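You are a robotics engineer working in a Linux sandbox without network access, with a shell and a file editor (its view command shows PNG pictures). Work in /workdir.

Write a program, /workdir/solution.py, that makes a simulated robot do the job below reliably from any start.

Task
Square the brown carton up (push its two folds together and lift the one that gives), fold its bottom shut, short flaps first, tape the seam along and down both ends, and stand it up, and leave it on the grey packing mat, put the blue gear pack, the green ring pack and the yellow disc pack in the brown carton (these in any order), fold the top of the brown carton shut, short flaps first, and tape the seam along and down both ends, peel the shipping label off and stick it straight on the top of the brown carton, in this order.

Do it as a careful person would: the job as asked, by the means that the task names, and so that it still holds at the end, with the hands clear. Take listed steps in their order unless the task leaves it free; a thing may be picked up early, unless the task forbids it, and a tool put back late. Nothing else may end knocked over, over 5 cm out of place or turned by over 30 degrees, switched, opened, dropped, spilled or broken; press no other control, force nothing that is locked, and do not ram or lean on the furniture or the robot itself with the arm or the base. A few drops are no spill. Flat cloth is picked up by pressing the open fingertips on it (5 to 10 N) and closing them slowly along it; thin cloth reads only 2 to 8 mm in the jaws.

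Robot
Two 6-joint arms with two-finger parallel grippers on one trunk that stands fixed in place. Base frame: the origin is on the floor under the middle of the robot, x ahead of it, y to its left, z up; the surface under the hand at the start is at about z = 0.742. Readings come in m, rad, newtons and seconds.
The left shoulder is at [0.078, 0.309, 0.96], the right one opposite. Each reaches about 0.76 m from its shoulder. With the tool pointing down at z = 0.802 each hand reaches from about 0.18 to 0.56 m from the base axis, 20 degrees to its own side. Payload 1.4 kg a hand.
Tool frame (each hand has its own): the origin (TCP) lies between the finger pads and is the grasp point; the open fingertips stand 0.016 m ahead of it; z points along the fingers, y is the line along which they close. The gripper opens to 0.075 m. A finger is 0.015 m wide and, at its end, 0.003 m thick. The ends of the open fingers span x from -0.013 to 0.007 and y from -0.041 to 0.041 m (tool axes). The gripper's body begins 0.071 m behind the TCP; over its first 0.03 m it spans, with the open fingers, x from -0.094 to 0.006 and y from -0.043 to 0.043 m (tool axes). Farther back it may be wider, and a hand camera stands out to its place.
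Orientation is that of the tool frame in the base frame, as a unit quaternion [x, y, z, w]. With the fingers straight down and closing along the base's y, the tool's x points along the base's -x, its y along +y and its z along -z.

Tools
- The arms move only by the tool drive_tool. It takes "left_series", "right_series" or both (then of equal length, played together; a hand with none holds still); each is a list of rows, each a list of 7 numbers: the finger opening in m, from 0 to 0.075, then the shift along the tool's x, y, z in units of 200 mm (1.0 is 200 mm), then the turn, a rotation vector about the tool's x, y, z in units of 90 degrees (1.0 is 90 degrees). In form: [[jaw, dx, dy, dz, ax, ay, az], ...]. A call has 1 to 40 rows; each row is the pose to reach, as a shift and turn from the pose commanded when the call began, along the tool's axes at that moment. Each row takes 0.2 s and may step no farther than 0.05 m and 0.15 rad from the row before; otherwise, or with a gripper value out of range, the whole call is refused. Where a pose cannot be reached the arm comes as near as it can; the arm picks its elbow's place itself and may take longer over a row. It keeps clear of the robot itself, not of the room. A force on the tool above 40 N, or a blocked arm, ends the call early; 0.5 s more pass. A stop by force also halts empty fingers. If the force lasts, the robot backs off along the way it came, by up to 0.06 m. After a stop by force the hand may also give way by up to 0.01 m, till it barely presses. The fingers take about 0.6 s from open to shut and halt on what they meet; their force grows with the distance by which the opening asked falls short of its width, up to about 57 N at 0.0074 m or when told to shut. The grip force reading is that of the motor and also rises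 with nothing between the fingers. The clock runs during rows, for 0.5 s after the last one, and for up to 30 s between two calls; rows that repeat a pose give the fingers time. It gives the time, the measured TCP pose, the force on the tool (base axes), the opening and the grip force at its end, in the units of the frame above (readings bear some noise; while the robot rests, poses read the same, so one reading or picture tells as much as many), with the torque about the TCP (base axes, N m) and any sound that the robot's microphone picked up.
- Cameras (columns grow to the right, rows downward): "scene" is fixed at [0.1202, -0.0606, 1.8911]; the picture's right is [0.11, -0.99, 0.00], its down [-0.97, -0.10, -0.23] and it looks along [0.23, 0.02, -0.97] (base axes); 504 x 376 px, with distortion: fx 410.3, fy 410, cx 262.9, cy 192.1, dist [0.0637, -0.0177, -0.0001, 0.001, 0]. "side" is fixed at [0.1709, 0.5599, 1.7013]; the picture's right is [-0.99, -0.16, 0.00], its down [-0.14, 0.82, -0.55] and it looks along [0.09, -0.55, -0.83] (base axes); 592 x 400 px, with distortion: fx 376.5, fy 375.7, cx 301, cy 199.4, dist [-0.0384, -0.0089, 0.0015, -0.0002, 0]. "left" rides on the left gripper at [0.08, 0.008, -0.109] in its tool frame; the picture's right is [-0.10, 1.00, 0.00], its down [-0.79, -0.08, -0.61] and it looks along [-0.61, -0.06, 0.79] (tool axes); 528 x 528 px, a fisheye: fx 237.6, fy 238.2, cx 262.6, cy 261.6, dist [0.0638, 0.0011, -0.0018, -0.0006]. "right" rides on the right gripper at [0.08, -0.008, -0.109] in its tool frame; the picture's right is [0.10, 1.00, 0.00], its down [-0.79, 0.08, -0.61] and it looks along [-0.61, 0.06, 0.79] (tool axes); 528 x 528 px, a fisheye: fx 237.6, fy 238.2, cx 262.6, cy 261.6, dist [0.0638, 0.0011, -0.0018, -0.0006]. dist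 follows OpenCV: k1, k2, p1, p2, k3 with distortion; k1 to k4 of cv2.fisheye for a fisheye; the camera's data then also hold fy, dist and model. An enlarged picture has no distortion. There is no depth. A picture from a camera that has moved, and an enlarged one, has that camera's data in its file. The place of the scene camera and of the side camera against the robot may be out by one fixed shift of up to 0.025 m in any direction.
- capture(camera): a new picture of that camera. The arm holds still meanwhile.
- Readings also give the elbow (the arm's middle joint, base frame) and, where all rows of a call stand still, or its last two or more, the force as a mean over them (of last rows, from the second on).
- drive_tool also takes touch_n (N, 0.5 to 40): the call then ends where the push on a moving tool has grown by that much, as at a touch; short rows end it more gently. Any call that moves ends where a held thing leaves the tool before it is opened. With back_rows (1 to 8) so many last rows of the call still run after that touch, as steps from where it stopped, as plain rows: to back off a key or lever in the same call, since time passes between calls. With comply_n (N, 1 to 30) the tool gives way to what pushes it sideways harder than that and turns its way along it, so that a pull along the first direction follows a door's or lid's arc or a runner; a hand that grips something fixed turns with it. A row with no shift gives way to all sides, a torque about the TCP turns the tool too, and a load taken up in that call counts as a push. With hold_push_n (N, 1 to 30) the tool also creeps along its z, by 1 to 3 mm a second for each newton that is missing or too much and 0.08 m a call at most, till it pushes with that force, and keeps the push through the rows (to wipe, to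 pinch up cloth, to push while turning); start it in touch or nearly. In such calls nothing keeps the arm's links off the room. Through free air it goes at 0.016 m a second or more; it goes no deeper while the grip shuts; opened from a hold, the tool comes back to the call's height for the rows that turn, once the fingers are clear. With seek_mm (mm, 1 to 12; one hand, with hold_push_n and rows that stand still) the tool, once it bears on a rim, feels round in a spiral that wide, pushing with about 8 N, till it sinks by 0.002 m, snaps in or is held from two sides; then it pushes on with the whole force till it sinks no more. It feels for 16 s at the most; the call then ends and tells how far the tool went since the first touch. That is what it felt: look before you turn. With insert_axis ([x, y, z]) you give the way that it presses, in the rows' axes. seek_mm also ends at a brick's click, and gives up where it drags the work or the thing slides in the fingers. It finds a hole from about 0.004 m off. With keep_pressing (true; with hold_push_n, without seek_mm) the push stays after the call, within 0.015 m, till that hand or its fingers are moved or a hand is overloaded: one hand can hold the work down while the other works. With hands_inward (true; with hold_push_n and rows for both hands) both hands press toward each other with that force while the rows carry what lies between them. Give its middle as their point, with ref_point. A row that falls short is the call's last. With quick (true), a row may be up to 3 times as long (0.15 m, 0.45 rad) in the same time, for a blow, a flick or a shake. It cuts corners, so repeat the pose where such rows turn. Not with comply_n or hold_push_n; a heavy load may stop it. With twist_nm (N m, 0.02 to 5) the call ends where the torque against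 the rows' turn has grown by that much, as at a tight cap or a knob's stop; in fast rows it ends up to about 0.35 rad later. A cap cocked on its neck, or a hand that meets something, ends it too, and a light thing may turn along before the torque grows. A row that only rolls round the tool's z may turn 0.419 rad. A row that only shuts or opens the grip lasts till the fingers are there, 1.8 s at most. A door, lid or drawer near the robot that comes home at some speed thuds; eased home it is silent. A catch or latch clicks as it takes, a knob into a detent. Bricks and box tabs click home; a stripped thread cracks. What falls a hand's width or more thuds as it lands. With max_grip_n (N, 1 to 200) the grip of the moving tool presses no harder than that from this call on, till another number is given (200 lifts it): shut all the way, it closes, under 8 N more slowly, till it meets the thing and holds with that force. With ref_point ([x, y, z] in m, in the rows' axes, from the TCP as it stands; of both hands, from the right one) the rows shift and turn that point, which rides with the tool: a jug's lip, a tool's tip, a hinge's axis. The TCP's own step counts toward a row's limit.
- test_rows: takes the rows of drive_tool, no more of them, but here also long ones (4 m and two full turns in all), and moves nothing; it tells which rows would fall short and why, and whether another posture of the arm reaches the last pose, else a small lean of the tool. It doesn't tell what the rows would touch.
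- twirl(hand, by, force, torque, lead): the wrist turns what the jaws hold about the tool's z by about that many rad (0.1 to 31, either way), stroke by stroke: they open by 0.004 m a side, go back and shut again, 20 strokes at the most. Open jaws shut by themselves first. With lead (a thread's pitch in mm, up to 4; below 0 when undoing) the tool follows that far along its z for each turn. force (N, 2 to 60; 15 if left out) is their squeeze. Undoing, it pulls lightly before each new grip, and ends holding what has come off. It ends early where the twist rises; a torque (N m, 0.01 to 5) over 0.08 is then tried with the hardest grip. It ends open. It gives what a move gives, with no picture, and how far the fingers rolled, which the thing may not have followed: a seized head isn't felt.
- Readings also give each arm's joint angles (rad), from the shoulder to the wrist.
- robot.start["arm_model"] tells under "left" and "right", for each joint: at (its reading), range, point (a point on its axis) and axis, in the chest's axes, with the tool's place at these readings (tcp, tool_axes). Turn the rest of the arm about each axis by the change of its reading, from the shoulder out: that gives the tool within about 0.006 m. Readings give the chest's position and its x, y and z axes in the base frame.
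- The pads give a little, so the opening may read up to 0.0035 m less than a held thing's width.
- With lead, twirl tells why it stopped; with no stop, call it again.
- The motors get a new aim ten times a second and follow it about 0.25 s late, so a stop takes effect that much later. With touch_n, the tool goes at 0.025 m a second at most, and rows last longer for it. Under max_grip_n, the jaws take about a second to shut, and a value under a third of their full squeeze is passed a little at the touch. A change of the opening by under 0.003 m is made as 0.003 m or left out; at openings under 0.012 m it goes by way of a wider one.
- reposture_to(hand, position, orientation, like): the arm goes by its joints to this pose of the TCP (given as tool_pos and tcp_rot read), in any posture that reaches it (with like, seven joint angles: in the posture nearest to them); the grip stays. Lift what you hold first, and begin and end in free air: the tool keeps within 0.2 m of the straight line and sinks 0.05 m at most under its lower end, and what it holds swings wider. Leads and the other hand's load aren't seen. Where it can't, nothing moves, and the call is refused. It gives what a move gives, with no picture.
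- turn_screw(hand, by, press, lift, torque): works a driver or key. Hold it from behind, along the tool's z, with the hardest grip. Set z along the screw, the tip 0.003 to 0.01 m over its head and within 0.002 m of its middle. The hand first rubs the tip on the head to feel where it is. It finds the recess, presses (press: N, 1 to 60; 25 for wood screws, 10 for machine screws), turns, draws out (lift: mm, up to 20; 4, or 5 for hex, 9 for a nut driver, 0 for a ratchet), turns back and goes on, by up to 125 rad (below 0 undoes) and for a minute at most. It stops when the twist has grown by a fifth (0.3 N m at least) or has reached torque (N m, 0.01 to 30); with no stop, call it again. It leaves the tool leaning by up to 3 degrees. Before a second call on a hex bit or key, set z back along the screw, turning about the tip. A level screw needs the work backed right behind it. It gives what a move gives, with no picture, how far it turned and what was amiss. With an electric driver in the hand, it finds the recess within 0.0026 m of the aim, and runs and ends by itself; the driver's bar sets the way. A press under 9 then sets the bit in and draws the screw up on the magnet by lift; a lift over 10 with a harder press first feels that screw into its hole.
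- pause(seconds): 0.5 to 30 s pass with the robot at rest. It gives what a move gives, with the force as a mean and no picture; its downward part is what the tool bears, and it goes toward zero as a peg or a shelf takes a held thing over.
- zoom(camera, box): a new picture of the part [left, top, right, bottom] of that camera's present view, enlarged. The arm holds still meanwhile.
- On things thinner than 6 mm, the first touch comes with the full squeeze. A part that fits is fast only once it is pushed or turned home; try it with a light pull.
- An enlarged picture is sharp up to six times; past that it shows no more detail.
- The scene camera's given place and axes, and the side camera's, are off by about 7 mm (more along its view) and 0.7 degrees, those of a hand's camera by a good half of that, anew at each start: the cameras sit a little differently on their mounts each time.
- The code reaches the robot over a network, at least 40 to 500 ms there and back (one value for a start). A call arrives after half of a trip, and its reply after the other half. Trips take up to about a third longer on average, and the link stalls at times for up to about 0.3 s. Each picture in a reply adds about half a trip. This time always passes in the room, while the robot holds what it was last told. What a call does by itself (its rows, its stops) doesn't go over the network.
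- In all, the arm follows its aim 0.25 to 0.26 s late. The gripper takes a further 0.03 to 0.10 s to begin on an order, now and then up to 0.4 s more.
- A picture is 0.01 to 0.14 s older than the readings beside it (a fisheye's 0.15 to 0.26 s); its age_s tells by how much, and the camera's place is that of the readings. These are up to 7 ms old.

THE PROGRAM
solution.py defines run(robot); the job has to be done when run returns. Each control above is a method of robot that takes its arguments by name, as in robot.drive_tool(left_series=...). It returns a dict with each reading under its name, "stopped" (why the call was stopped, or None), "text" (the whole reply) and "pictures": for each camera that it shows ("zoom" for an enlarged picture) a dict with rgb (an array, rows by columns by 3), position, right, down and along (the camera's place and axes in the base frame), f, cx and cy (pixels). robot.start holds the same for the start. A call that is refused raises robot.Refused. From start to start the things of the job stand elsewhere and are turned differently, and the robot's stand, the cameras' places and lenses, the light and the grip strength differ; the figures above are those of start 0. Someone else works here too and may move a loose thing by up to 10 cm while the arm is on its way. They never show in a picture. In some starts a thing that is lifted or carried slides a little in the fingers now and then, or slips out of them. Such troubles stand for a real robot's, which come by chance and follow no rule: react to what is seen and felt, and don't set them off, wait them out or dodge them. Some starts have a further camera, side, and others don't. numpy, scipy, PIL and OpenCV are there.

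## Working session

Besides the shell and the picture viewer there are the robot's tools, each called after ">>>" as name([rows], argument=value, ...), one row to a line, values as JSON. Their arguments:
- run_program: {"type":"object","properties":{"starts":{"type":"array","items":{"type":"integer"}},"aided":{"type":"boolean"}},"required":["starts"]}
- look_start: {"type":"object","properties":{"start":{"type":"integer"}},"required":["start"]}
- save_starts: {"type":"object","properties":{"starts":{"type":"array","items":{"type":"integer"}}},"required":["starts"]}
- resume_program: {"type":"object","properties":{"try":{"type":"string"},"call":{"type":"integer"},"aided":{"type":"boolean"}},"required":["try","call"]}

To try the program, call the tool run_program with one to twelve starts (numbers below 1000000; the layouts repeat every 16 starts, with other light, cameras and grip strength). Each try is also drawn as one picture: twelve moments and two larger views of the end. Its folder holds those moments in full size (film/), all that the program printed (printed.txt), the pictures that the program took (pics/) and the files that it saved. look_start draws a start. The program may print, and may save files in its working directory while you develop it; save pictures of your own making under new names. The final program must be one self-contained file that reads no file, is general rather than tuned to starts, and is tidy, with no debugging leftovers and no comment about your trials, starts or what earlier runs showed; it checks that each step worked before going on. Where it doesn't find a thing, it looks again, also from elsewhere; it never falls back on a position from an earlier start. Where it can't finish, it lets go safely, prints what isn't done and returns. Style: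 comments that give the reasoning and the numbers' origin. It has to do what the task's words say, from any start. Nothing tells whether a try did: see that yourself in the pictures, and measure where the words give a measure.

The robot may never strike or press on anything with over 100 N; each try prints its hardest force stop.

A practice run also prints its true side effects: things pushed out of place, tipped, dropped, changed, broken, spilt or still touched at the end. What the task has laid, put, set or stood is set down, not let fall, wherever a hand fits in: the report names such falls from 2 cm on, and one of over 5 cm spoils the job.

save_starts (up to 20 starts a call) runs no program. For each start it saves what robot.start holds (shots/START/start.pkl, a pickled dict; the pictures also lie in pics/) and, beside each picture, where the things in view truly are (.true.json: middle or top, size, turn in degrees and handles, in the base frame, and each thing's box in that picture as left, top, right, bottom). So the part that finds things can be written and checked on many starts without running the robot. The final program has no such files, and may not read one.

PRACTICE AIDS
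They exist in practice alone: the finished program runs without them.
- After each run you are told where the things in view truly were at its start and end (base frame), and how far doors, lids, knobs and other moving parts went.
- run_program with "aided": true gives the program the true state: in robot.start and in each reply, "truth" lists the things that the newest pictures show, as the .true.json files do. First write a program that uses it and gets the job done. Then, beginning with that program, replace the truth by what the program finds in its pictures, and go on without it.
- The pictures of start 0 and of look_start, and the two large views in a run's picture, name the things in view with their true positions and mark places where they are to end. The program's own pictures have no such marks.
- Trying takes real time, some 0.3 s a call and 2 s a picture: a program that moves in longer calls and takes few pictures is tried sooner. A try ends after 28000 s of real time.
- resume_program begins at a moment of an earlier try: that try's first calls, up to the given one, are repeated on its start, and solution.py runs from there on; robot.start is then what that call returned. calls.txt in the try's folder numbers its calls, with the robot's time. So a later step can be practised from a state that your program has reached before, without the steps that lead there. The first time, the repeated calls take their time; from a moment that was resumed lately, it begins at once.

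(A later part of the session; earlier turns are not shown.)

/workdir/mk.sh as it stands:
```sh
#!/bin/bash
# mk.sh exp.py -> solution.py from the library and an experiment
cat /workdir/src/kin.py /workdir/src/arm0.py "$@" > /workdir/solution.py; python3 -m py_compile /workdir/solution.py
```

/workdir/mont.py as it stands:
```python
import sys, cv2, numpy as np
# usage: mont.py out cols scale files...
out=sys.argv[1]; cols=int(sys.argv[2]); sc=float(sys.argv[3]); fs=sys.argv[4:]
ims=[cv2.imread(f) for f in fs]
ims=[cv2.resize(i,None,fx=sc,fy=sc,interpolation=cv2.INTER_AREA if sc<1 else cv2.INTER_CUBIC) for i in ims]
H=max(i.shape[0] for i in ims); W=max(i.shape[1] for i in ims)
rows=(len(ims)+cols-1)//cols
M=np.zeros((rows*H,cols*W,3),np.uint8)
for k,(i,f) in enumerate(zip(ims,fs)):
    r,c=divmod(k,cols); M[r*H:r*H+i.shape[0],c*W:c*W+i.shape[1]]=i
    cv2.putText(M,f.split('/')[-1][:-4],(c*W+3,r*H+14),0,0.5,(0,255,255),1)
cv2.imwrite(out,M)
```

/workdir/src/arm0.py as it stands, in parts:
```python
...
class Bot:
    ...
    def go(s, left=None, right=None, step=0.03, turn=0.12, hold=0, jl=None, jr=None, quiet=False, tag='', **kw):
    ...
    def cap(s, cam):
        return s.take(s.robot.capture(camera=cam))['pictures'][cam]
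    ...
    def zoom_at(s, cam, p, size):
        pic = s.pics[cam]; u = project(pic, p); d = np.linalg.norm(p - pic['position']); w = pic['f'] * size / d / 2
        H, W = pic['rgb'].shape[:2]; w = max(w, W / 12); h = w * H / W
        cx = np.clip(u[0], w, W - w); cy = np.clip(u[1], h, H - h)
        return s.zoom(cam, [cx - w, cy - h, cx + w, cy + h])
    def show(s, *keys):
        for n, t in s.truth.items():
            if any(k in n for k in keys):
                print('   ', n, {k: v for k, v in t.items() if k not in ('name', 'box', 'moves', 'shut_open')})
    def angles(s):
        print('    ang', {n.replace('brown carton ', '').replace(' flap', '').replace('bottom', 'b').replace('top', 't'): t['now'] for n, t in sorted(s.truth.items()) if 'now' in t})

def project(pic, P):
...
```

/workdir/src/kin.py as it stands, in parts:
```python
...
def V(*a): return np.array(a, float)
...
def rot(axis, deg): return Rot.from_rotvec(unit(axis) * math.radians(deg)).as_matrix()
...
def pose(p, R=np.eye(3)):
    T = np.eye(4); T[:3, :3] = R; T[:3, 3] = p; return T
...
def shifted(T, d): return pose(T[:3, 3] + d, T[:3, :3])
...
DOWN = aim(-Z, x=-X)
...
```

View /workdir/tmp/a.png

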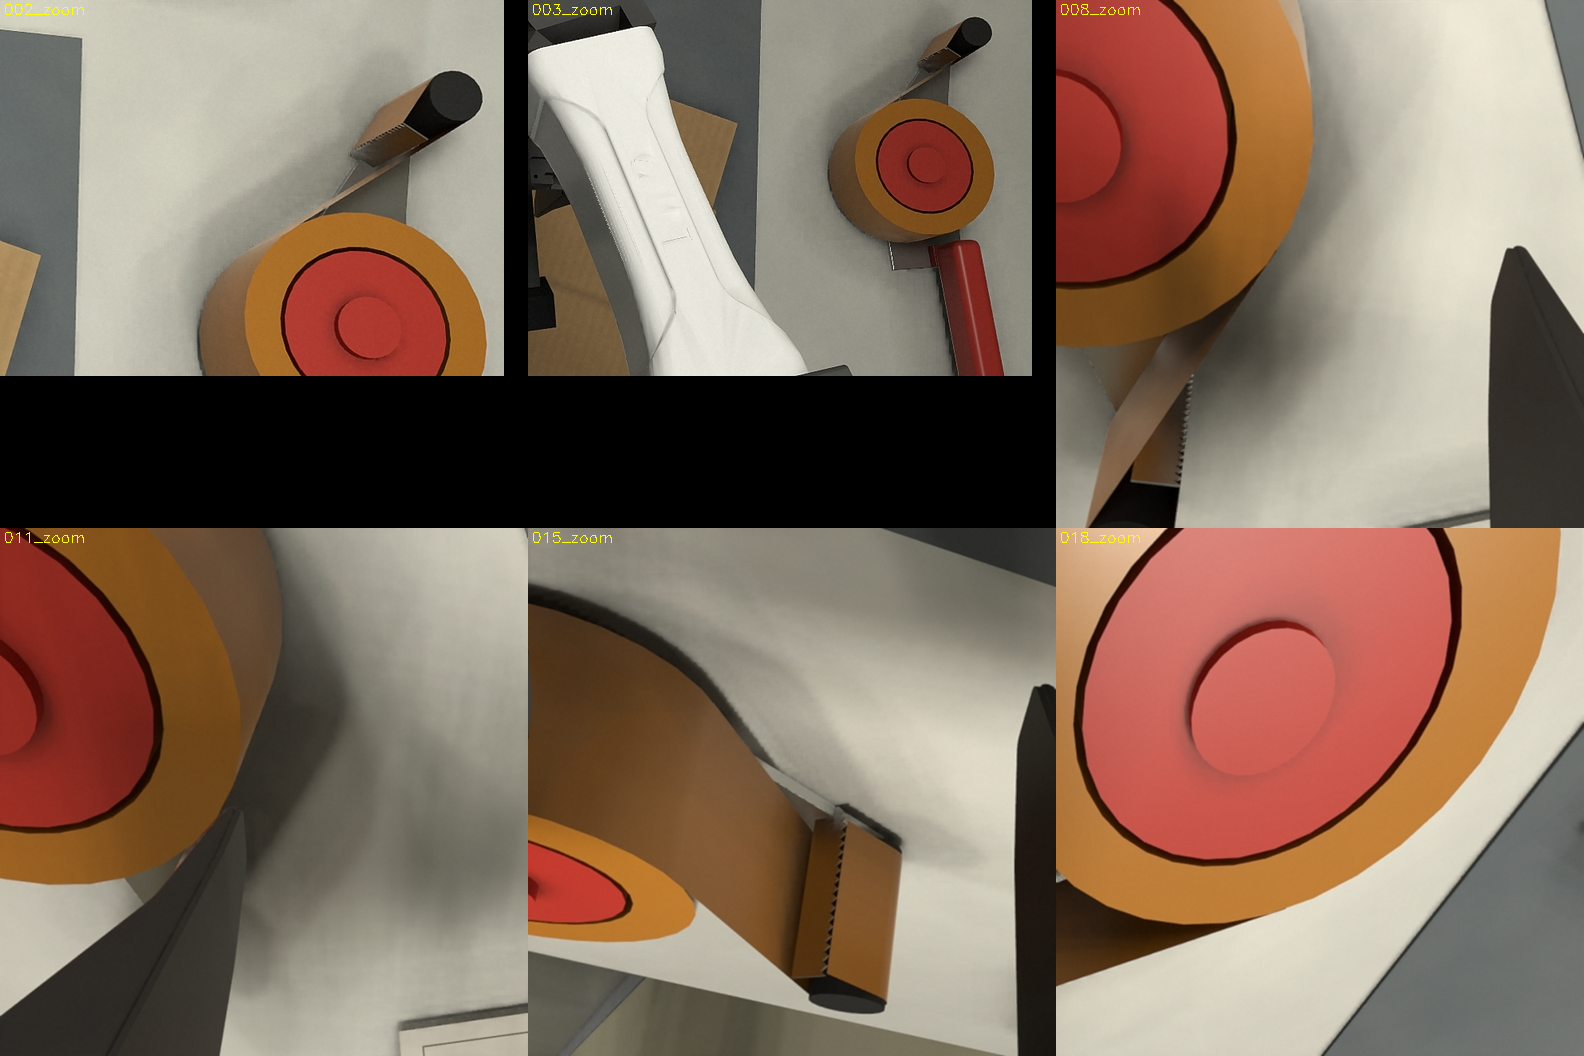

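```bash
cd /workdir; cat > exp/e2.py <<'E'

def run(robot):
    b = Bot(robot); b.pics = robot.start['pictures']
    g = np.array(b.truth['red tape gun']['centre'])
    b.zoom_at('scene', g+V(0.08,0.03,0), 0.2)
    b.zoom_at('scene', g, 0.42)
    b.zoom_at('scene', g+V(-0.07,-0.02,0), 0.2)
    b.show('gun')
    b.go(right=[pose(V(0.35,-0.3,0.93), rot(Y,-10)@DOWN), pose(V(0.33,-0.38,0.80), rot(Z,-70)@rot(Y,-20)@DOWN)])
    b.pics['right'] = b.cap('right')
    b.zoom_at('right', g+V(-0.07,-0.02,0), 0.25)
E
./mk.sh exp/e2.py
```

```text
(no output)
```

>>> run_program(starts=[10], aided=true)

```text
start 10: the program crashed; ended at 0 s after 0 calls; force stops 0; side effects: none; picture: runs/004_start10/film.png
truly, at the start (base frame, m): grey packing mat top [0.485, -0.15, 0.742], turned -90.0 degrees; blue gear pack middle [0.482, 0.146, 0.754], turned -116.0 degrees; brown carton inside top [0.46, -0.128, 0.82], turned -92.0 degrees; green ring pack middle [0.344, 0.148, 0.755], turned -24.0 degrees; yellow disc pack middle [0.433, 0.242, 0.754], turned -89.0 degrees; shipping label middle [0.655, 0.084, 0.815], turned -103.0 degrees; brown carton left bottom flap middle [0.421, -0.092, 0.75], turned to 0.0 degrees (shut 90.0, open 0.0); brown carton front bottom flap middle [0.416, -0.127, 0.744], turned to 0.0 degrees (shut 90.0, open 0.0); brown carton left wall middle [0.506, -0.095, 0.75], turned to 2.0 degrees (shut 90.0, open 0.0); brown carton back bottom flap middle [0.409, -0.276, 0.753], turned to 0.0 degrees (shut 90.0, open 0.0); brown carton right bottom flap middle [0.412, -0.312, 0.746], turned to -0.0 degrees (shut 90.0, open 0.0); brown carton back wall middle [0.498, -0.28, 0.753], turned to 178.0 degrees (shut 90.0, open 0.0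); brown carton left top flap middle [0.591, -0.099, 0.75], turned to 0.0 degrees (shut 90.0, open 0.0); brown carton right wall middle [0.497, -0.315, 0.746], turned to 2.0 degrees (shut 90.0, open 0.0); brown carton front top flap middle [0.593, -0.134, 0.744], turned to 0.0 degrees (shut 90.0, open 0.0); brown carton back top flap middle [0.587, -0.284, 0.753], turned to 0.0 degrees (shut 90.0, open 0.0)
truly, at the end (base frame, m): grey packing mat top [0.485, -0.15, 0.742], turned -90.0 degrees; blue gear pack middle [0.482, 0.146, 0.754], turned -116.0 degrees; brown carton inside top [0.46, -0.128, 0.82], turned -92.0 degrees; green ring pack middle [0.344, 0.148, 0.755], turned -24.0 degrees; yellow disc pack middle [0.433, 0.242, 0.754], turned -89.0 degrees; shipping label middle [0.655, 0.084, 0.815], turned -103.0 degrees; brown carton left bottom flap middle [0.421, -0.092, 0.75], turned to 0.0 degrees (shut 90.0, open 0.0); brown carton front bottom flap middle [0.416, -0.127, 0.744], turned to 0.0 degrees (shut 90.0, open 0.0); brown carton left wall middle [0.506, -0.095, 0.75], turned to 2.0 degrees (shut 90.0, open 0.0); brown carton back bottom flap middle [0.409, -0.276, 0.753], turned to 0.0 degrees (shut 90.0, open 0.0); brown carton right bottom flap middle [0.412, -0.312, 0.746], turned to -0.0 degrees (shut 90.0, open 0.0); brown carton back wall middle [0.498, -0.28, 0.753], turned to 178.0 degrees (shut 90.0, open 0.0); brown carton left top flap middle [0.591, -0.099, 0.75], turned to 0.0 degrees (shut 90.0, open 0.0); brown carton right wall middle [0.497, -0.315, 0.746], turned to 2.0 degrees (shut 90.0, open 0.0); brown carton front top flap middle [0.593, -0.134, 0.744], turned to 0.0 degrees (shut 90.0, open 0.0); brown carton back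 top flap middle [0.587, -0.284, 0.753], turned to 0.0 degrees (shut 90.0, open 0.0)
truly, parts that move: brown carton left bottom flap turns from 90 (shut) to 0 (open) degrees: 0 at the start, 0 to 0 on the way, 0 at the end; brown carton front bottom flap turns from 90 (shut) to 0 (open) degrees: 0 at the start, 0 to 0 on the way, 0 at the end; brown carton left wall turns from 90 (shut) to 0 (open) degrees: 2 at the start, 2 to 2 on the way, 2 at the end; brown carton back bottom flap turns from 90 (shut) to 0 (open) degrees: 0 at the start, 0 to 0 on the way, 0 at the end; brown carton right bottom flap turns from 90 (shut) to 0 (open) degrees: -0 at the start, -0 to -0 on the way, -0 at the end; brown carton back wall turns from 90 (shut) to 0 (open) degrees: 178 at the start, 178 to 178 on the way, 178 at the end; brown carton left top flap turns from 90 (shut) to 0 (open) degrees: 0 at the start, 0 to 0 on the way, 0 at the end; brown carton right wall turns from 90 (shut) to 0 (open) degrees: 2 at the start, 2 to 2 on the way, 2 at the end
Traceback (most recent call last):
  File "solution.py", line 158, in run
    g = np.array(b.truth['red tape gun']['centre'])
                 ~~~~~~~^^^^^^^^^^^^^^^^
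KeyError: 'red tape gun'
```

```bash
cd /workdir; sed -i "s/g = np.array(b.truth\['red tape gun'\]\['centre'\])/g = V(0.469,-0.491,0.769)/" exp/e2.py; ./mk.sh exp/e2.py
```

```text
(no output)
```

>>> run_program(starts=[10], aided=true)

```text
start 10: the program ran to its end; ended at 6 s after 6 calls; force stops 0; side effects: none; picture: runs/005_start10/film.png
truly, at the start (base frame, m): grey packing mat top [0.485, -0.15, 0.742], turned -90.0 degrees; blue gear pack middle [0.482, 0.146, 0.754], turned -116.0 degrees; brown carton inside top [0.46, -0.128, 0.82], turned -92.0 degrees; green ring pack middle [0.344, 0.148, 0.755], turned -24.0 degrees; yellow disc pack middle [0.433, 0.242, 0.754], turned -89.0 degrees; shipping label middle [0.655, 0.084, 0.815], turned -103.0 degrees; brown carton left bottom flap middle [0.421, -0.092, 0.75], turned to 0.0 degrees (shut 90.0, open 0.0); brown carton front bottom flap middle [0.416, -0.127, 0.744], turned to 0.0 degrees (shut 90.0, open 0.0); brown carton left wall middle [0.506, -0.095, 0.75], turned to 2.0 degrees (shut 90.0, open 0.0); brown carton back bottom flap middle [0.409, -0.276, 0.753], turned to 0.0 degrees (shut 90.0, open 0.0); brown carton right bottom flap middle [0.412, -0.312, 0.746], turned to -0.0 degrees (shut 90.0, open 0.0); brown carton back wall middle [0.498, -0.28, 0.753], turned to 178.0 degrees (shut 90.0, open 0.0); brown carton left top flap middle [0.591, -0.099, 0.75], turned to 0.0 degrees (shut 90.0, open 0.0); brown carton right wall middle [0.497, -0.315, 0.746], turned to 2.0 degrees (shut 90.0, open 0.0); brown carton front top flap middle [0.593, -0.134, 0.744], turned to 0.0 degrees (shut 90.0, open 0.0); brown carton back top flap middle [0.587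, -0.284, 0.753], turned to 0.0 degrees (shut 90.0, open 0.0)
truly, at the end (base frame, m): grey packing mat top [0.485, -0.15, 0.742], turned -90.0 degrees; blue gear pack middle [0.482, 0.146, 0.754], turned -116.0 degrees; brown carton inside top [0.46, -0.128, 0.82], turned -92.0 degrees; green ring pack middle [0.344, 0.148, 0.755], turned -24.0 degrees; yellow disc pack middle [0.433, 0.242, 0.754], turned -89.0 degrees; shipping label middle [0.655, 0.084, 0.815], turned -103.0 degrees; brown carton right bottom flap middle [0.412, -0.312, 0.746], turned to -0.0 degrees (shut 90.0, open 0.0); brown carton back bottom flap middle [0.409, -0.276, 0.753], turned to 0.0 degrees (shut 90.0, open 0.0); brown carton right wall middle [0.497, -0.315, 0.746], turned to 2.0 degrees (shut 90.0, open 0.0); brown carton back wall middle [0.498, -0.28, 0.753], turned to 178.0 degrees (shut 90.0, open 0.0); red tape gun middle [0.469, -0.491, 0.769], turned 10.0 degrees; brown carton right top flap middle [0.581, -0.319, 0.746], turned to -0.0 degrees (shut 90.0, open 0.0); brown carton front bottom flap middle [0.416, -0.127, 0.744], turned to 0.0 degrees (shut 90.0, open 0.0); brown carton back top flap middle [0.587, -0.284, 0.753], turned to 0.0 degrees (shut 90.0, open 0.0); brown carton left bottom flap middle [0.421, -0.092, 0.75], turned to 0.0 degrees (shut 90.0, open 0.0); brown carton left wall middle [0.506, -0.095, 0.75], turned to 2.0 degrees (shut 90.0, open 0.0)
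truly, parts that move: brown carton left bottom flap turns from 90 (shut) to 0 (open) degrees: 0 at the start, 0 to 0 on the way, 0 at the end; brown carton front bottom flap turns from 90 (shut) to 0 (open) degrees: 0 at the start, 0 to 0 on the way, 0 at the end; brown carton left wall turns from 90 (shut) to 0 (open) degrees: 2 at the start, 2 to 2 on the way, 2 at the end; brown carton back bottom flap turns from 90 (shut) to 0 (open) degrees: 0 at the start, 0 to 0 on the way, 0 at the end; brown carton right bottom flap turns from 90 (shut) to 0 (open) degrees: -0 at the start, -0 to -0 on the way, -0 at the end; brown carton back wall turns from 90 (shut) to 0 (open) degrees: 178 at the start, 178 to 178 on the way, 178 at the end; brown carton left top flap turns from 90 (shut) to 0 (open) degrees: 0 at the start, 0 to 0 on the way, 0 at the end; brown carton right wall turns from 90 (shut) to 0 (open) degrees: 2 at the start, 2 to 2 on the way, 2 at the end
t5.0  r p [ 0.3274 -0.375   0.8054] err [-2.6  5.   5.4] [1.  1.  2.3] F [0.9 0.4 2. ] M [0.04 0.04 0.03] gap 0.075
```

```bash
cd /workdir; cat > rect.py <<'E'
import sys, json; sys.path.insert(0,'/workdir/src')
exec(open('/workdir/src/kin.py').read()); exec(open('/workdir/src/arm0.py').read())
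def load(f):
    d=json.load(open(f.replace('.png','.json')))
    for k in ('position','right','down','along'): d[k]=np.array(d[k])
    d['rgb']=cv2.imread(f)[:,:,::-1]; return d
def rectify(pic,o,u,v,su,sv,res):
    a=np.arange(su[0],su[1],res); c=np.arange(sv[1],sv[0],-res)
    P=o+a[None,:,None]*u+c[:,None,None]*v
    uv=project(pic,P).astype(np.float32)
    return cv2.remap(np.ascontiguousarray(pic['rgb']),uv[...,0],uv[...,1],cv2.INTER_CUBIC)
def grid(im,su,sv,res,st=0.01,lab=2):
    im=im.copy(); o=im.copy()
    for k in range(math.ceil(su[0]/st),int(su[1]/st)+1):
        x=int(round((k*st-su[0])/res)); cv2.line(o,(x,0),(x,im.shape[0]),(0,0,255),1)
    for k in range(math.ceil(sv[0]/st),int(sv[1]/st)+1):
        y=int(round((sv[1]-k*st)/res)); cv2.line(o,(0,y),(im.shape[1],y),(0,0,255),1)
    im=cv2.addWeighted(im,0.75,o,0.25,0)
    for k in range(math.ceil(su[0]/st),int(su[1]/st)+1):
        if k%lab==0: cv2.putText(im,'%d'%round(k*st*1000),(int((k*st-su[0])/res)-8,12),0,0.4,(0,0,160),1)
    for k in range(math.ceil(sv[0]/st),int(sv[1]/st)+1):
        if k%lab==0: cv2.putText(im,'%d'%round(k*st*1000),(0,int((sv[1]-k*st)/res)+4),0,0.4,(0,0,160),1)
    return im
E
python3 - <<'E'
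exec(open('/workdir/rect.py').read())
d='/workdir/runs/005_start10/pics/'
import os; print(sorted(os.listdir(d)))
u=rot(Z,10)@X; v=rot(Z,10)@Y
su=(-0.19,0.19); sv=(-0.09,0.09); res=0.00027
ims=[rectify(load(d+f'00{i}_zoom.png'),V(0.469,-0.491,0.795),u,v,su,sv,res) for i in (2,1,3)]
im=ims[0].copy()
for k in (1,2):
    m=cv2.erode((ims[k].sum(2)>0).astype(np.uint8),np.ones((9,9)))>0; im[m]=ims[k][m]
cv2.imwrite('/workdir/tmp/a.png',grid(im,su,sv,res)[:,:,::-1])
E
cd runs/005_start10/pics; python3 /workdir/mont.py /workdir/tmp/b.png 2 1 *6_right.png *7_zoom.png || ls
```

```text
['000_left.json', '000_left.png', '000_right.json', '000_right.png', '000_scene.json', '000_scene.png', '000_side.json', '000_side.png', '001_zoom.json', '001_zoom.png', '002_zoom.json', '002_zoom.png', '003_zoom.json', '003_zoom.png', '005_right.json', '005_right.png', '007_zoom.json', '007_zoom.png']
000_left.json
000_left.png
000_right.json
000_right.png
000_scene.json
000_scene.png
000_side.json
000_side.png
001_zoom.json
001_zoom.png
002_zoom.json
002_zoom.png
003_zoom.json
003_zoom.png
005_right.json
005_right.png
007_zoom.json
007_zoom.png[ WARN:0@0.006] global loadsave.cpp:275 findDecoder imread_('*6_right.png'): can't open/read file: check file path/integrity
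Traceback (most recent call last):
  File "/workdir/mont.py", line 5, in <module>
    ims=[cv2.resize(i,None,fx=sc,fy=sc,interpolation=cv2.INTER_AREA if sc<1 else cv2.INTER_CUBIC) for i in ims]
         ~~~~~~~~~~^^^^^^^^^^^^^^^^^^^^^^^^^^^^^^^^^^^^^^^^^^^^^^^^^^^^^^^^^^^^^^^^^^^^^^^^^^^^^^
cv2.error: OpenCV(4.12.0) /io/opencv/modules/imgproc/src/resize.cpp:4208: error: (-215:Assertion failed) !ssize.empty() in function 'resize'
```

View /workdir/tmp/a.png

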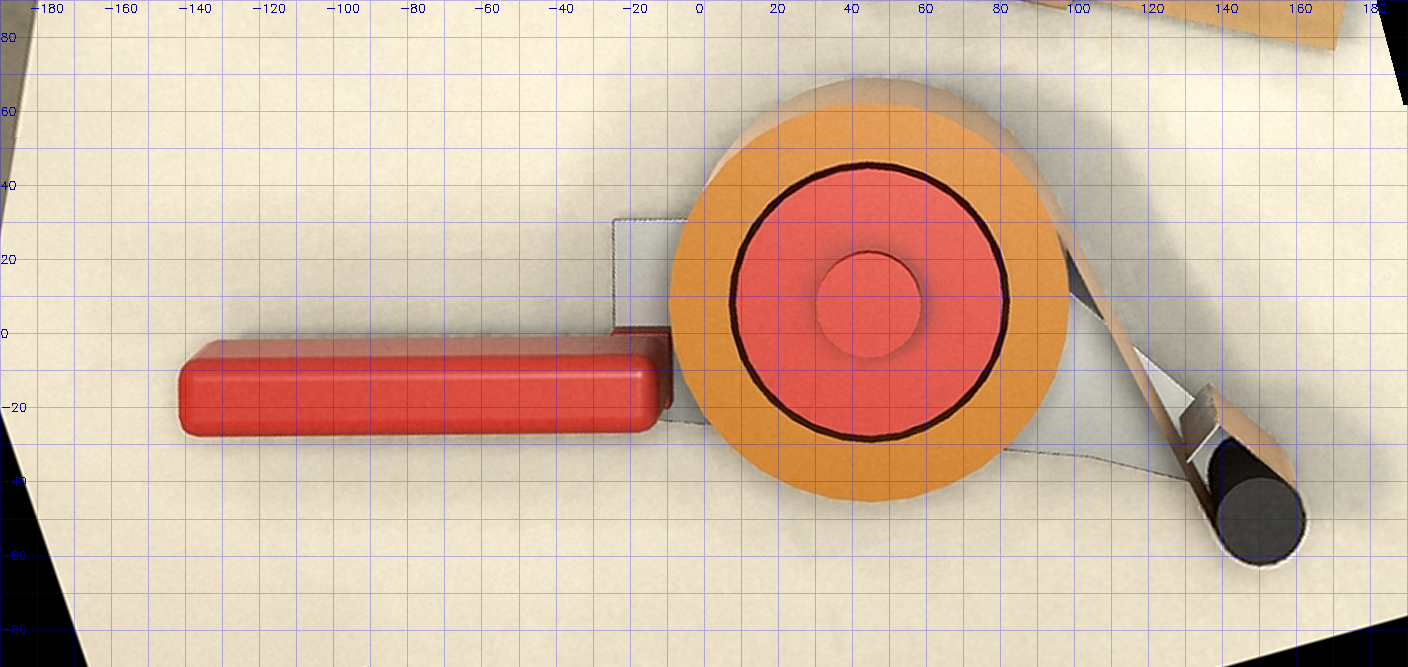

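```bash
cd /workdir
cat > exp/e3.py <<'E'

def look(b, cam='side'):
    b.cap(cam); b.angles()
def run(robot):
    b = Bot(robot); b.pics = robot.start['pictures']
    RL = rot(Z,-45)@rot(Y,-20)@DOWN
    RR = rot(X,30)@DOWN
    b.go(left=[pose(V(0.385,0.02,0.9),RL), pose(V(0.385,0.0,0.79),RL)], right=[pose(V(0.385,-0.42,0.9),RR), pose(V(0.385,-0.42,0.79),RR)], jl=0, jr=0)
    b.go(left=pose(V(0.385,0.0,0.73),RL), touch_n=3, step=0.005)
    b.go(right=pose(V(0.385,-0.42,0.73),RR), touch_n=3, step=0.005)
    b.zoom_at('side', V(0.385,-0.2,0.78), 0.6)
    for i in range(4):
        b.go(right=shifted(b.cmd['right'],V(0,0.012,0)), step=0.005)
    look(b)
    for i in range(6):
        b.go(right=shifted(b.cmd['right'],V(0,0.004,0.012)), step=0.005)
        b.zoom_at('side', V(0.385,-0.2,0.78), 0.6); b.angles()
E
./mk.sh exp/e3.py
```

```text
(no output)
```

>>> run_program(starts=[8], aided=true)

```text
start 8: the program ran to its end; ended at 23 s after 21 calls; force stops 0; side effects: pk carton left is still touched; pk carton right is still touched; picture: runs/006_start8/film.png
truly, at the start (base frame, m): brown carton middle [0.385, -0.125, 0.744], turned -90.0 degrees; grey packing mat top [0.385, -0.2, 0.742], turned -90.0 degrees; blue gear pack middle [0.391, 0.185, 0.754], turned 66.0 degrees; brown carton inside top [0.34, -0.125, 0.82], turned -90.0 degrees; green ring pack middle [0.282, 0.074, 0.755], turned 126.0 degrees; yellow disc pack middle [0.48, 0.23, 0.754], turned 78.0 degrees; shipping label middle [0.481, 0.11, 0.815], turned -90.0 degrees; brown carton left bottom flap middle [0.3, -0.09, 0.75], turned to 0.0 degrees (shut 90.0, open 0.0); brown carton front bottom flap middle [0.296, -0.125, 0.744], turned to 0.0 degrees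 (shut 90.0, open 0.0); brown carton left wall middle [0.385, -0.09, 0.75], turned to 2.0 degrees (shut 90.0, open 0.0); brown carton back bottom flap middle [0.296, -0.275, 0.753], turned to 0.0 degrees (shut 90.0, open 0.0); brown carton back wall middle [0.385, -0.275, 0.753], turned to 178.0 degrees (shut 90.0, open 0.0); brown carton left top flap middle [0.47, -0.09, 0.75], turned to 0.0 degrees (shut 90.0, open 0.0); brown carton right bottom flap middle [0.3, -0.31, 0.746], turned to -0.0 degrees (shut 90.0, open 0.0); label feeder middle [0.541, 0.11, 0.777], turned -90.0 degrees; brown carton front top flap middle [0.474, -0.125, 0.744], turned to 0.0 degrees (shut 90.0, open 0.0)
truly, at the end (base frame, m): brown carton middle [0.386, -0.106, 0.756], turned -91.0 degrees; grey packing mat top [0.385, -0.2, 0.742], turned -90.0 degrees; blue gear pack middle [0.391, 0.185, 0.754], turned 66.0 degrees; brown carton inside top [0.342, -0.097, 0.832], turned -91.0 degrees; green ring pack middle [0.282, 0.074, 0.755], turned 126.0 degrees; yellow disc pack middle [0.48, 0.23, 0.754], turned 78.0 degrees; shipping label middle [0.481, 0.11, 0.815], turned -90.0 degrees; brown carton left wall middle [0.387, -0.07, 0.759], turned to 2.0 degrees (shut 90.0, open 0.0); brown carton right wall middle [0.385, -0.29, 0.779], turned to 2.0 degrees (shut 90.0, open 0.0); brown carton left top flap middle [0.472, -0.071, 0.759], turned to 0.0 degrees (shut 90.0, open 0.0); brown carton back wall middle [0.385, -0.254, 0.782], turned to 178.0 degrees (shut 90.0, open 0.0); brown carton left bottom flap middle [0.302, -0.07, 0.759], turned to 0.0 degrees (shut 90.0, open 0.0); brown carton right bottom flap middle [0.3, -0.289, 0.779], turned to -0.0 degrees (shut 90.0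, open 0.0); brown carton back top flap middle [0.474, -0.255, 0.782], turned to 0.0 degrees (shut 90.0, open 0.0); brown carton front top flap middle [0.475, -0.107, 0.756], turned to 0.0 degrees (shut 90.0, open 0.0); brown carton front bottom flap middle [0.298, -0.105, 0.756], turned to 0.0 degrees (shut 90.0, open 0.0)
truly, parts that move: brown carton left bottom flap turns from 90 (shut) to 0 (open) degrees: 0 at the start, 0 to 0 on the way, 0 at the end; brown carton front bottom flap turns from 90 (shut) to 0 (open) degrees: 0 at the start, 0 to 0 on the way, 0 at the end; brown carton left wall turns from 90 (shut) to 0 (open) degrees: 2 at the start, 2 to 2 on the way, 2 at the end; brown carton back bottom flap turns from 90 (shut) to 0 (open) degrees: 0 at the start, 0 to 0 on the way, 0 at the end; brown carton back wall turns from 90 (shut) to 0 (open) degrees: 178 at the start, 178 to 178 on the way, 178 at the end; brown carton left top flap turns from 90 (shut) to 0 (open) degrees: 0 at the start, 0 to 0 on the way, 0 at the end; brown carton right bottom flap turns from 90 (shut) to 0 (open) degrees: -0 at the start, -0 to -0 on the way, -0 at the end; brown carton front top flap turns from 90 (shut) to 0 (open) degrees: 0 at the start, 0 to 0 on the way, 0 at the end
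.0 
t12.1  r p [ 0.3913 -0.4212  0.7498] err [  6.3 -25.2  19.8] [-2.7 -1.3 -1.4] F [ 2.5 -8.8  8.4] M [ 0.07 -0.05 -0.06] gap 0.0 
t13.3  r p [ 0.3922 -0.4165  0.7504] err [  7.2 -32.5  20.4] [-4.3 -1.5 -1.4] F [ 2.7 -9.5 10.2] M [ 0.02 -0.01 -0.07] gap 0.0 
t14.5  r p [ 0.3942 -0.4068  0.7505] err [  9.2 -34.8  20.5] [-4.9 -1.8 -1.3] F [ 2.3 -9.8  8.7] M [-0.01  0.   -0.01] gap 0.0 
    ang {'back b': 0.0, 'back t': 0.0, 'back wall': 178.0, 'front b': 0.0, 'front t': 0.0, 'left b': 0.0, 'left t': 0.0, 'left wall': 2.0, 'right b': -0.0, 'right t': -0.0, 'right wall': 2.0}
t15.9  r p [ 0.3947 -0.393   0.7516] err [  9.7 -25.    9.6] [-4.1 -1.6 -0.6] F [ 4.8 -5.8  3.1] M [-0.02  0.05 -0.02] gap 0.0 
    ang {'back b': 0.0, 'back t': 0.0, 'back wall': 178.0, 'front b': 0.0, 'front t': 0.0, 'left b': 0.0, 'left t': 0.0, 'left wall': 2.0, 'right b': -0.0, 'right t': -0.0, 'right wall': 2.0}
t17.3  r p [ 0.3917 -0.3836  0.7524] err [  6.7 -19.6  -1.6] [-3.5 -0.9 -0.1] F [ 4.5 -5.8 -1.9] M [-0.05  0.02  0.  ] gap 0.0 
    ang {'back b': 0.0, 'back t': 0.0, 'back wall': 178.0, 'front b': 0.0, 'front t': 0.0, 'left b': 0.0, 'left t': 0.0, 'left wall': 2.0, 'right b': -0.0, 'right t': -0.0, 'right wall': 2.0}
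t18.7  r p [ 0.3914 -0.3821  0.7601] err [  6.4 -22.1  -5.9] [-3.9 -1.4  0.1] F [ 3.1 -5.2 -2.1] M [-0.03 -0.06  0.04] gap 0.0 
    ang {'back b': 0.0, 'back t': 0.0, 'back wall': 178.0, 'front b': 0.0, 'front t': 0.0, 'left b': 0.0, 'left t': 0.0, 'left wall': 2.0, 'right b': -0.0, 'right t': -0.0, 'right wall': 2.0}
t20.1  r p [ 0.3949 -0.3804  0.7708] err [  9.9 -24.4  -7.2] [-4.3 -2.1  0. ] F [ 3.7 -4.9 -1.7] M [ 0.01 -0.07  0.06] gap 0.0 
    ang {'back b': 0.0, 'back t': 0.0, 'back wall': 178.0, 'front b': 0.0, 'front t': 0.0, 'left b': 0.0, 'left t': 0.0, 'left wall': 2.0, 'right b': -0.0, 'right t': -0.0, 'right wall': 2.0}
t21.5  r p [ 0.3953 -0.3781  0.7834] err [ 10.3 -26.1  -6.6] [-4.8 -2.3 -0. ] F [ 2.6 -5.9 -1.6] M [-0.06 -0.12  0.05] gap 0.0 
    ang {'back b': 0.0, 'back t': 0.0, 'back wall': 178.0, 'front b': 0.0, 'front t': 0.0, 'left b': 0.0, 'left t': 0.0, 'left wall': 2.0, 'right b': -0.0, 'right t': -0.0, 'right wall': 2.0}
t22.9  r p [ 0.3958 -0.3756  0.7953] err [ 10.8 -27.6  -6.7] [-5.2 -2.3  0.1] F [ 2.2 -6.9 -1.6] M [ 0.   -0.1   0.06] gap 0.0 
    ang {'back b': 0.0, 'back t': 0.0, 'back wall': 178.0, 'front b': 0.0, 'front t': 0.0, 'left b': 0.0, 'left t': 0.0, 'left wall': 2.0, 'right b': -0.0, 'right t': -0.0, 'right wall': 2.0}
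```

```bash
cd /workdir/runs/006_start8; head -9 printed.txt; cd pics; ls *zoom.png; python3 /workdir/mont.py /workdir/tmp/a.png 2 1 $(ls *zoom.png | sed -n '1p;$p')
```

```text
t3.6  l p [0.3881 0.0038 0.7994] err [3.1 3.8 9.4] [ 0.6 -0.2  0.3] F [0.4 0.6 0.3] M [ 0.06  0.05 -0.02] gap 0.0 
t3.6  r p [ 0.3836 -0.4225  0.8014] err [-1.4 -2.5 11.4] [-1.   0.8 -0.4] F [1.  0.  1.6] M [ 0.01  0.12 -0.04] gap 0.0 
  STOP stopped in row 11 (left hand): the force on the tool changed by as much as was asked; the commanded pose now lies on the row's line, as far along as the tool got
t6.5  l p [0.3923 0.0003 0.7622] err [0. 0. 0.] [0. 0. 0.] F [-0.6  0.9  2.8] M [-0.03 -0.09  0.01] gap 0.0 ["stopped in row 11 (left hand): the force on the tool changed by as much as was asked; the commanded pose now lies on the row's line, as far along as the tool got"]
t9.5  r p [ 0.3915 -0.4275  0.7521] err [ 6.5 -7.5 22.1] [-1.8 -0.7 -0.5] F [ 0.2 -0.2  1.1] M [ 0.03  0.03 -0.03] gap 0.0 
t10.9  r p [ 0.3914 -0.4226  0.7498] err [  6.4 -14.6  19.8] [-1.9 -0.7 -0.4] F [ 4.2 -5.8  7. ] M [-0.09  0.08  0.1 ] gap 0.0 
t12.1  r p [ 0.3913 -0.4212  0.7498] err [  6.3 -25.2  19.8] [-2.7 -1.3 -1.4] F [ 2.5 -8.8  8.4] M [ 0.07 -0.05 -0.06] gap 0.0 
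t13.3  r p [ 0.3922 -0.4165  0.7504] err [  7.2 -32.5  20.4] [-4.3 -1.5 -1.4] F [ 2.7 -9.5 10.2] M [ 0.02 -0.01 -0.07] gap 0.0 
t14.5  r p [ 0.3942 -0.4068  0.7505] err [  9.2 -34.8  20.5] [-4.9 -1.8 -1.3] F [ 2.3 -9.8  8.7] M [-0.01  0.   -0.01] gap 0.0 
005_zoom.png
013_zoom.png
016_zoom.png
018_zoom.png
020_zoom.png
022_zoom.png
025_zoom.png
```

View /workdir/tmp/a.png

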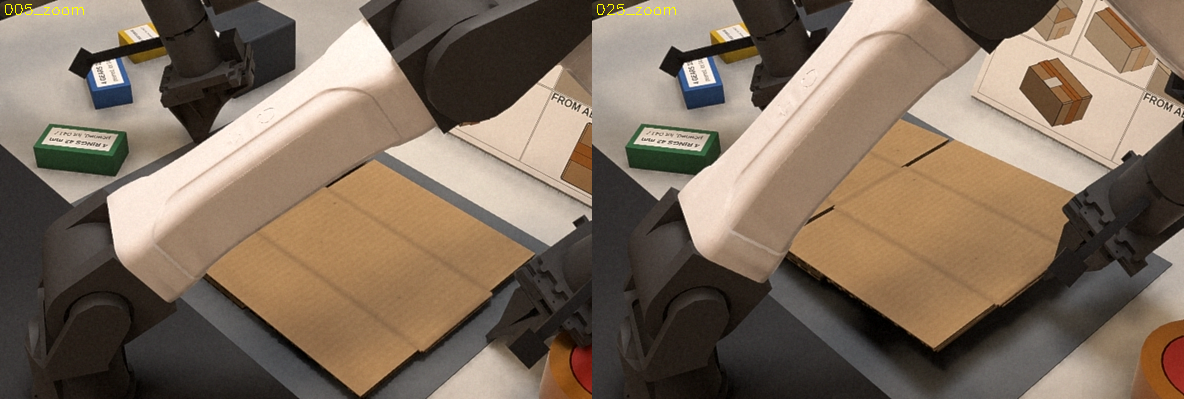

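```bash
cd /workdir; cat > exp/e4.py <<'E'

def run(robot):
    import os
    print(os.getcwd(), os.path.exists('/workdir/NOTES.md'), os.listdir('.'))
    b = Bot(robot)
    b.pics={'side':b.cap('side')}
    for i in range(8):
        b.go(right=shifted(b.cmd['right'],V(0,0.012,0.0)), left=shifted(b.cmd['left'],V(0,-0.008,0.0)), step=0.005)
        b.zoom_at('side', V(0.385,-0.2,0.78), 0.6); print(b.truth['brown carton back wall']['now'], b.truth['brown carton back wall']['pivot'])
E
./mk.sh exp/e4.py
```

```text
(no output)
```

>>> resume_program(try="006_start8", call=17, aided=true)

```text
start 8: the program ran to its end; ended at 32 s after 17 calls; force stops 0; side effects: pk carton left is still touched; pk carton right is still touched; picture: runs/007_start8/film.png
truly, at the start (base frame, m): brown carton middle [0.385, -0.125, 0.744], turned -90.0 degrees; grey packing mat top [0.385, -0.2, 0.742], turned -90.0 degrees; blue gear pack middle [0.391, 0.185, 0.754], turned 66.0 degrees; brown carton inside top [0.34, -0.125, 0.82], turned -90.0 degrees; green ring pack middle [0.282, 0.074, 0.755], turned 126.0 degrees; yellow disc pack middle [0.48, 0.23, 0.754], turned 78.0 degrees; shipping label middle [0.481, 0.11, 0.815], turned -90.0 degrees; brown carton left bottom flap middle [0.3, -0.09, 0.75], turned to 0.0 degrees (shut 90.0, open 0.0); brown carton front bottom flap middle [0.296, -0.125, 0.744], turned to 0.0 degrees (shut 90.0, open 0.0); brown carton left wall middle [0.385, -0.09, 0.75], turned to 2.0 degrees (shut 90.0, open 0.0); brown carton back bottom flap middle [0.296, -0.275, 0.753], turned to 0.0 degrees (shut 90.0, open 0.0); brown carton back wall middle [0.385, -0.275, 0.753], turned to 178.0 degrees (shut 90.0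, open 0.0); brown carton left top flap middle [0.47, -0.09, 0.75], turned to 0.0 degrees (shut 90.0, open 0.0); brown carton right bottom flap middle [0.3, -0.31, 0.746], turned to -0.0 degrees (shut 90.0, open 0.0); label feeder middle [0.541, 0.11, 0.777], turned -90.0 degrees; brown carton front top flap middle [0.474, -0.125, 0.744], turned to 0.0 degrees (shut 90.0, open 0.0)
truly, at the end (base frame, m): brown carton middle [0.388, -0.082, 0.747], turned -88.0 degrees; grey packing mat top [0.385, -0.2, 0.742], turned -90.0 degrees; blue gear pack middle [0.391, 0.185, 0.754], turned 66.0 degrees; brown carton inside top [0.343, -0.08, 0.824], turned -88.0 degrees; green ring pack middle [0.282, 0.075, 0.755], turned 126.0 degrees; yellow disc pack middle [0.48, 0.23, 0.754], turned 78.0 degrees; shipping label middle [0.481, 0.11, 0.815], turned -90.0 degrees; brown carton left wall middle [0.387, -0.046, 0.752], turned to 2.0 degrees (shut 90.0, open 0.0); brown carton right wall middle [0.393, -0.267, 0.757], turned to 2.0 degrees (shut 90.0, open 0.0); brown carton left top flap middle [0.472, -0.044, 0.752], turned to 0.0 degrees (shut 90.0, open 0.0); brown carton back wall middle [0.392, -0.231, 0.762], turned to 178.0 degrees (shut 90.0, open 0.0); brown carton left bottom flap middle [0.302, -0.049, 0.752], turned to 0.1 degrees (shut 90.0, open 0.0); brown carton right bottom flap middle [0.308, -0.269, 0.757], turned to -0.0 degrees (shut 90.0, open 0.0); brown carton back top flap middle [0.481, -0.228, 0.762], turned to 0.0 degrees (shut 90.0, open 0.0); brown carton front top flap middle [0.476, -0.079, 0.747], turned to 0.0 degrees (shut 90.0, open 0.0); brown carton front bottom flap middle [0.299, -0.084, 0.747], turned to 0.0 degrees (shut 90.0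, open 0.0)
truly, parts that move: brown carton left bottom flap turns from 90 (shut) to 0 (open) degrees: 0 at the start, 0 to 0.1 on the way, 0.1 at the end; brown carton front bottom flap turns from 90 (shut) to 0 (open) degrees: 0 at the start, 0 to 0 on the way, 0 at the end; brown carton left wall turns from 90 (shut) to 0 (open) degrees: 2 at the start, 2 to 2 on the way, 2 at the end; brown carton back bottom flap turns from 90 (shut) to 0 (open) degrees: 0 at the start, 0 to 0 on the way, 0 at the end; brown carton back wall turns from 90 (shut) to 0 (open) degrees: 178 at the start, 178 to 178 on the way, 178 at the end; brown carton left top flap turns from 90 (shut) to 0 (open) degrees: 0 at the start, 0 to 0 on the way, 0 at the end; brown carton right bottom flap turns from 90 (shut) to 0 (open) degrees: -0 at the start, -0 to -0 on the way, -0 at the end; brown carton front top flap turns from 90 (shut) to 0 (open) degrees: 0 at the start, 0 to 0 on the way, 0 at the end
/workdir/runs/007_start8 True ['.link', 'solution.py', 'printed.txt', 'pics']
t21.7  l p [0.3898 0.0099 0.7614] err [-2.5 15.6 -0.6] [2.3 0.2 0.5] F [-2.3  6.3  1.7] M [-0.06 -0.1   0.02] gap 0.0 
t21.7  r p [ 0.3896 -0.3698  0.7732] err [-5.1 -1.4  2.4] [-0.3  1.2  0.3] F [ 3.1 -6.6 -2. ] M [-0.03 -0.01  0.05] gap 0.0 
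178.0 [0.378, -0.358, 0.771]
t23.1  l p [0.3879 0.0155 0.7613] err [-4.4 29.2 -0.7] [4.4 1.  1. ] F [-3.4  8.9  2.6] M [-0.01 -0.04 -0.01] gap 0.0 
t23.1  r p [ 0.3885 -0.3622  0.7743] err [-6.2 -5.8  3.5] [-1.2  1.6  0.3] F [ 3.9 -7.9 -1.5] M [0.   0.03 0.1 ] gap 0.0 
178.0 [0.376, -0.351, 0.772]
t24.5  l p [0.388  0.0157 0.7611] err [-4.3 37.4 -0.9] [6.  1.3 1.1] F [-2.9 10.4  2.4] M [-0.03 -0.02 -0.03] gap 0.0 
t24.5  r p [ 0.3906 -0.3598  0.7742] err [ -4.1 -15.4   3.4] [-3.3  1.1  0.3] F [ 3.2 -9.4 -1.5] M [-0.01  0.1   0.07] gap 0.0 
178.0 [0.378, -0.35, 0.771]
t25.9  l p [0.3887 0.0173 0.7611] err [-3.6 47.  -0.9] [7.9 1.6 1.5] F [-2.6 12.6  2.3] M [-0.01 -0.08 -0.01] gap 0.0 
t25.9  r p [ 0.3929 -0.3556  0.773 ] err [ -1.8 -23.2   2.2] [-5.2  0.5  0.4] F [  3.4 -12.1  -1.2] M [0.03 0.05 0.09] gap 0.0 
178.0 [0.38, -0.348, 0.769]
t27.3  l p [0.3885 0.0191 0.761 ] err [-3.8 56.8 -1. ] [9.9 1.7 1.9] F [-3.1 12.7  3.7] M [ 0.   -0.01  0.02] gap 0.0 
t27.3  r p [ 0.3959 -0.3516  0.7721] err [  1.2 -31.2   1.3] [-6.9 -0.1  0.3] F [  3.  -12.7  -1. ] M [-0.03  0.03  0.07] gap 0.0 
178.0 [0.383, -0.345, 0.767]
t28.7  l p [0.3884 0.0199 0.7609] err [-3.9 65.6 -1.1] [11.5  1.9  2.3] F [-3.1 14.2  4.2] M [ 0.08 -0.02  0.03] gap 0.0 
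t28.7  r p [ 0.4008 -0.3487  0.7726] err [  6.1 -40.3   1.8] [-9.  -1.   0.2] F [  3.  -15.8  -1. ] M [-0.1   0.07  0.13] gap 0.0 
178.0 [0.387, -0.344, 0.767]
t30.1  l p [0.3883 0.0202 0.7608] err [-4.  73.9 -1.2] [13.4  2.3  2.4] F [-4.2 16.   4. ] M [ 0.07 -0.04  0.05] gap 0.0 
t30.1  r p [ 0.4045 -0.3462  0.771 ] err [  9.8 -49.8   0.2] [-10.9  -2.    0.1] F [  3.9 -17.4  -1. ] M [-0.09  0.1   0.1 ] gap 0.0 
178.0 [0.391, -0.343, 0.764]
t31.5  l p [0.3879 0.0211 0.7608] err [-4.4 82.8 -1.2] [15.3  2.5  2.6] F [-3.8 16.6  5.8] M [ 0.08 -0.05  0.06] gap 0.0 
t31.5  r p [ 0.4096 -0.3425  0.7717] err [ 14.9 -58.1   0.9] [-12.7  -3.   -0.2] F [  4.2 -18.3  -1.6] M [-0.1   0.1   0.08] gap 0.0 
178.0 [0.396, -0.341, 0.764]
```

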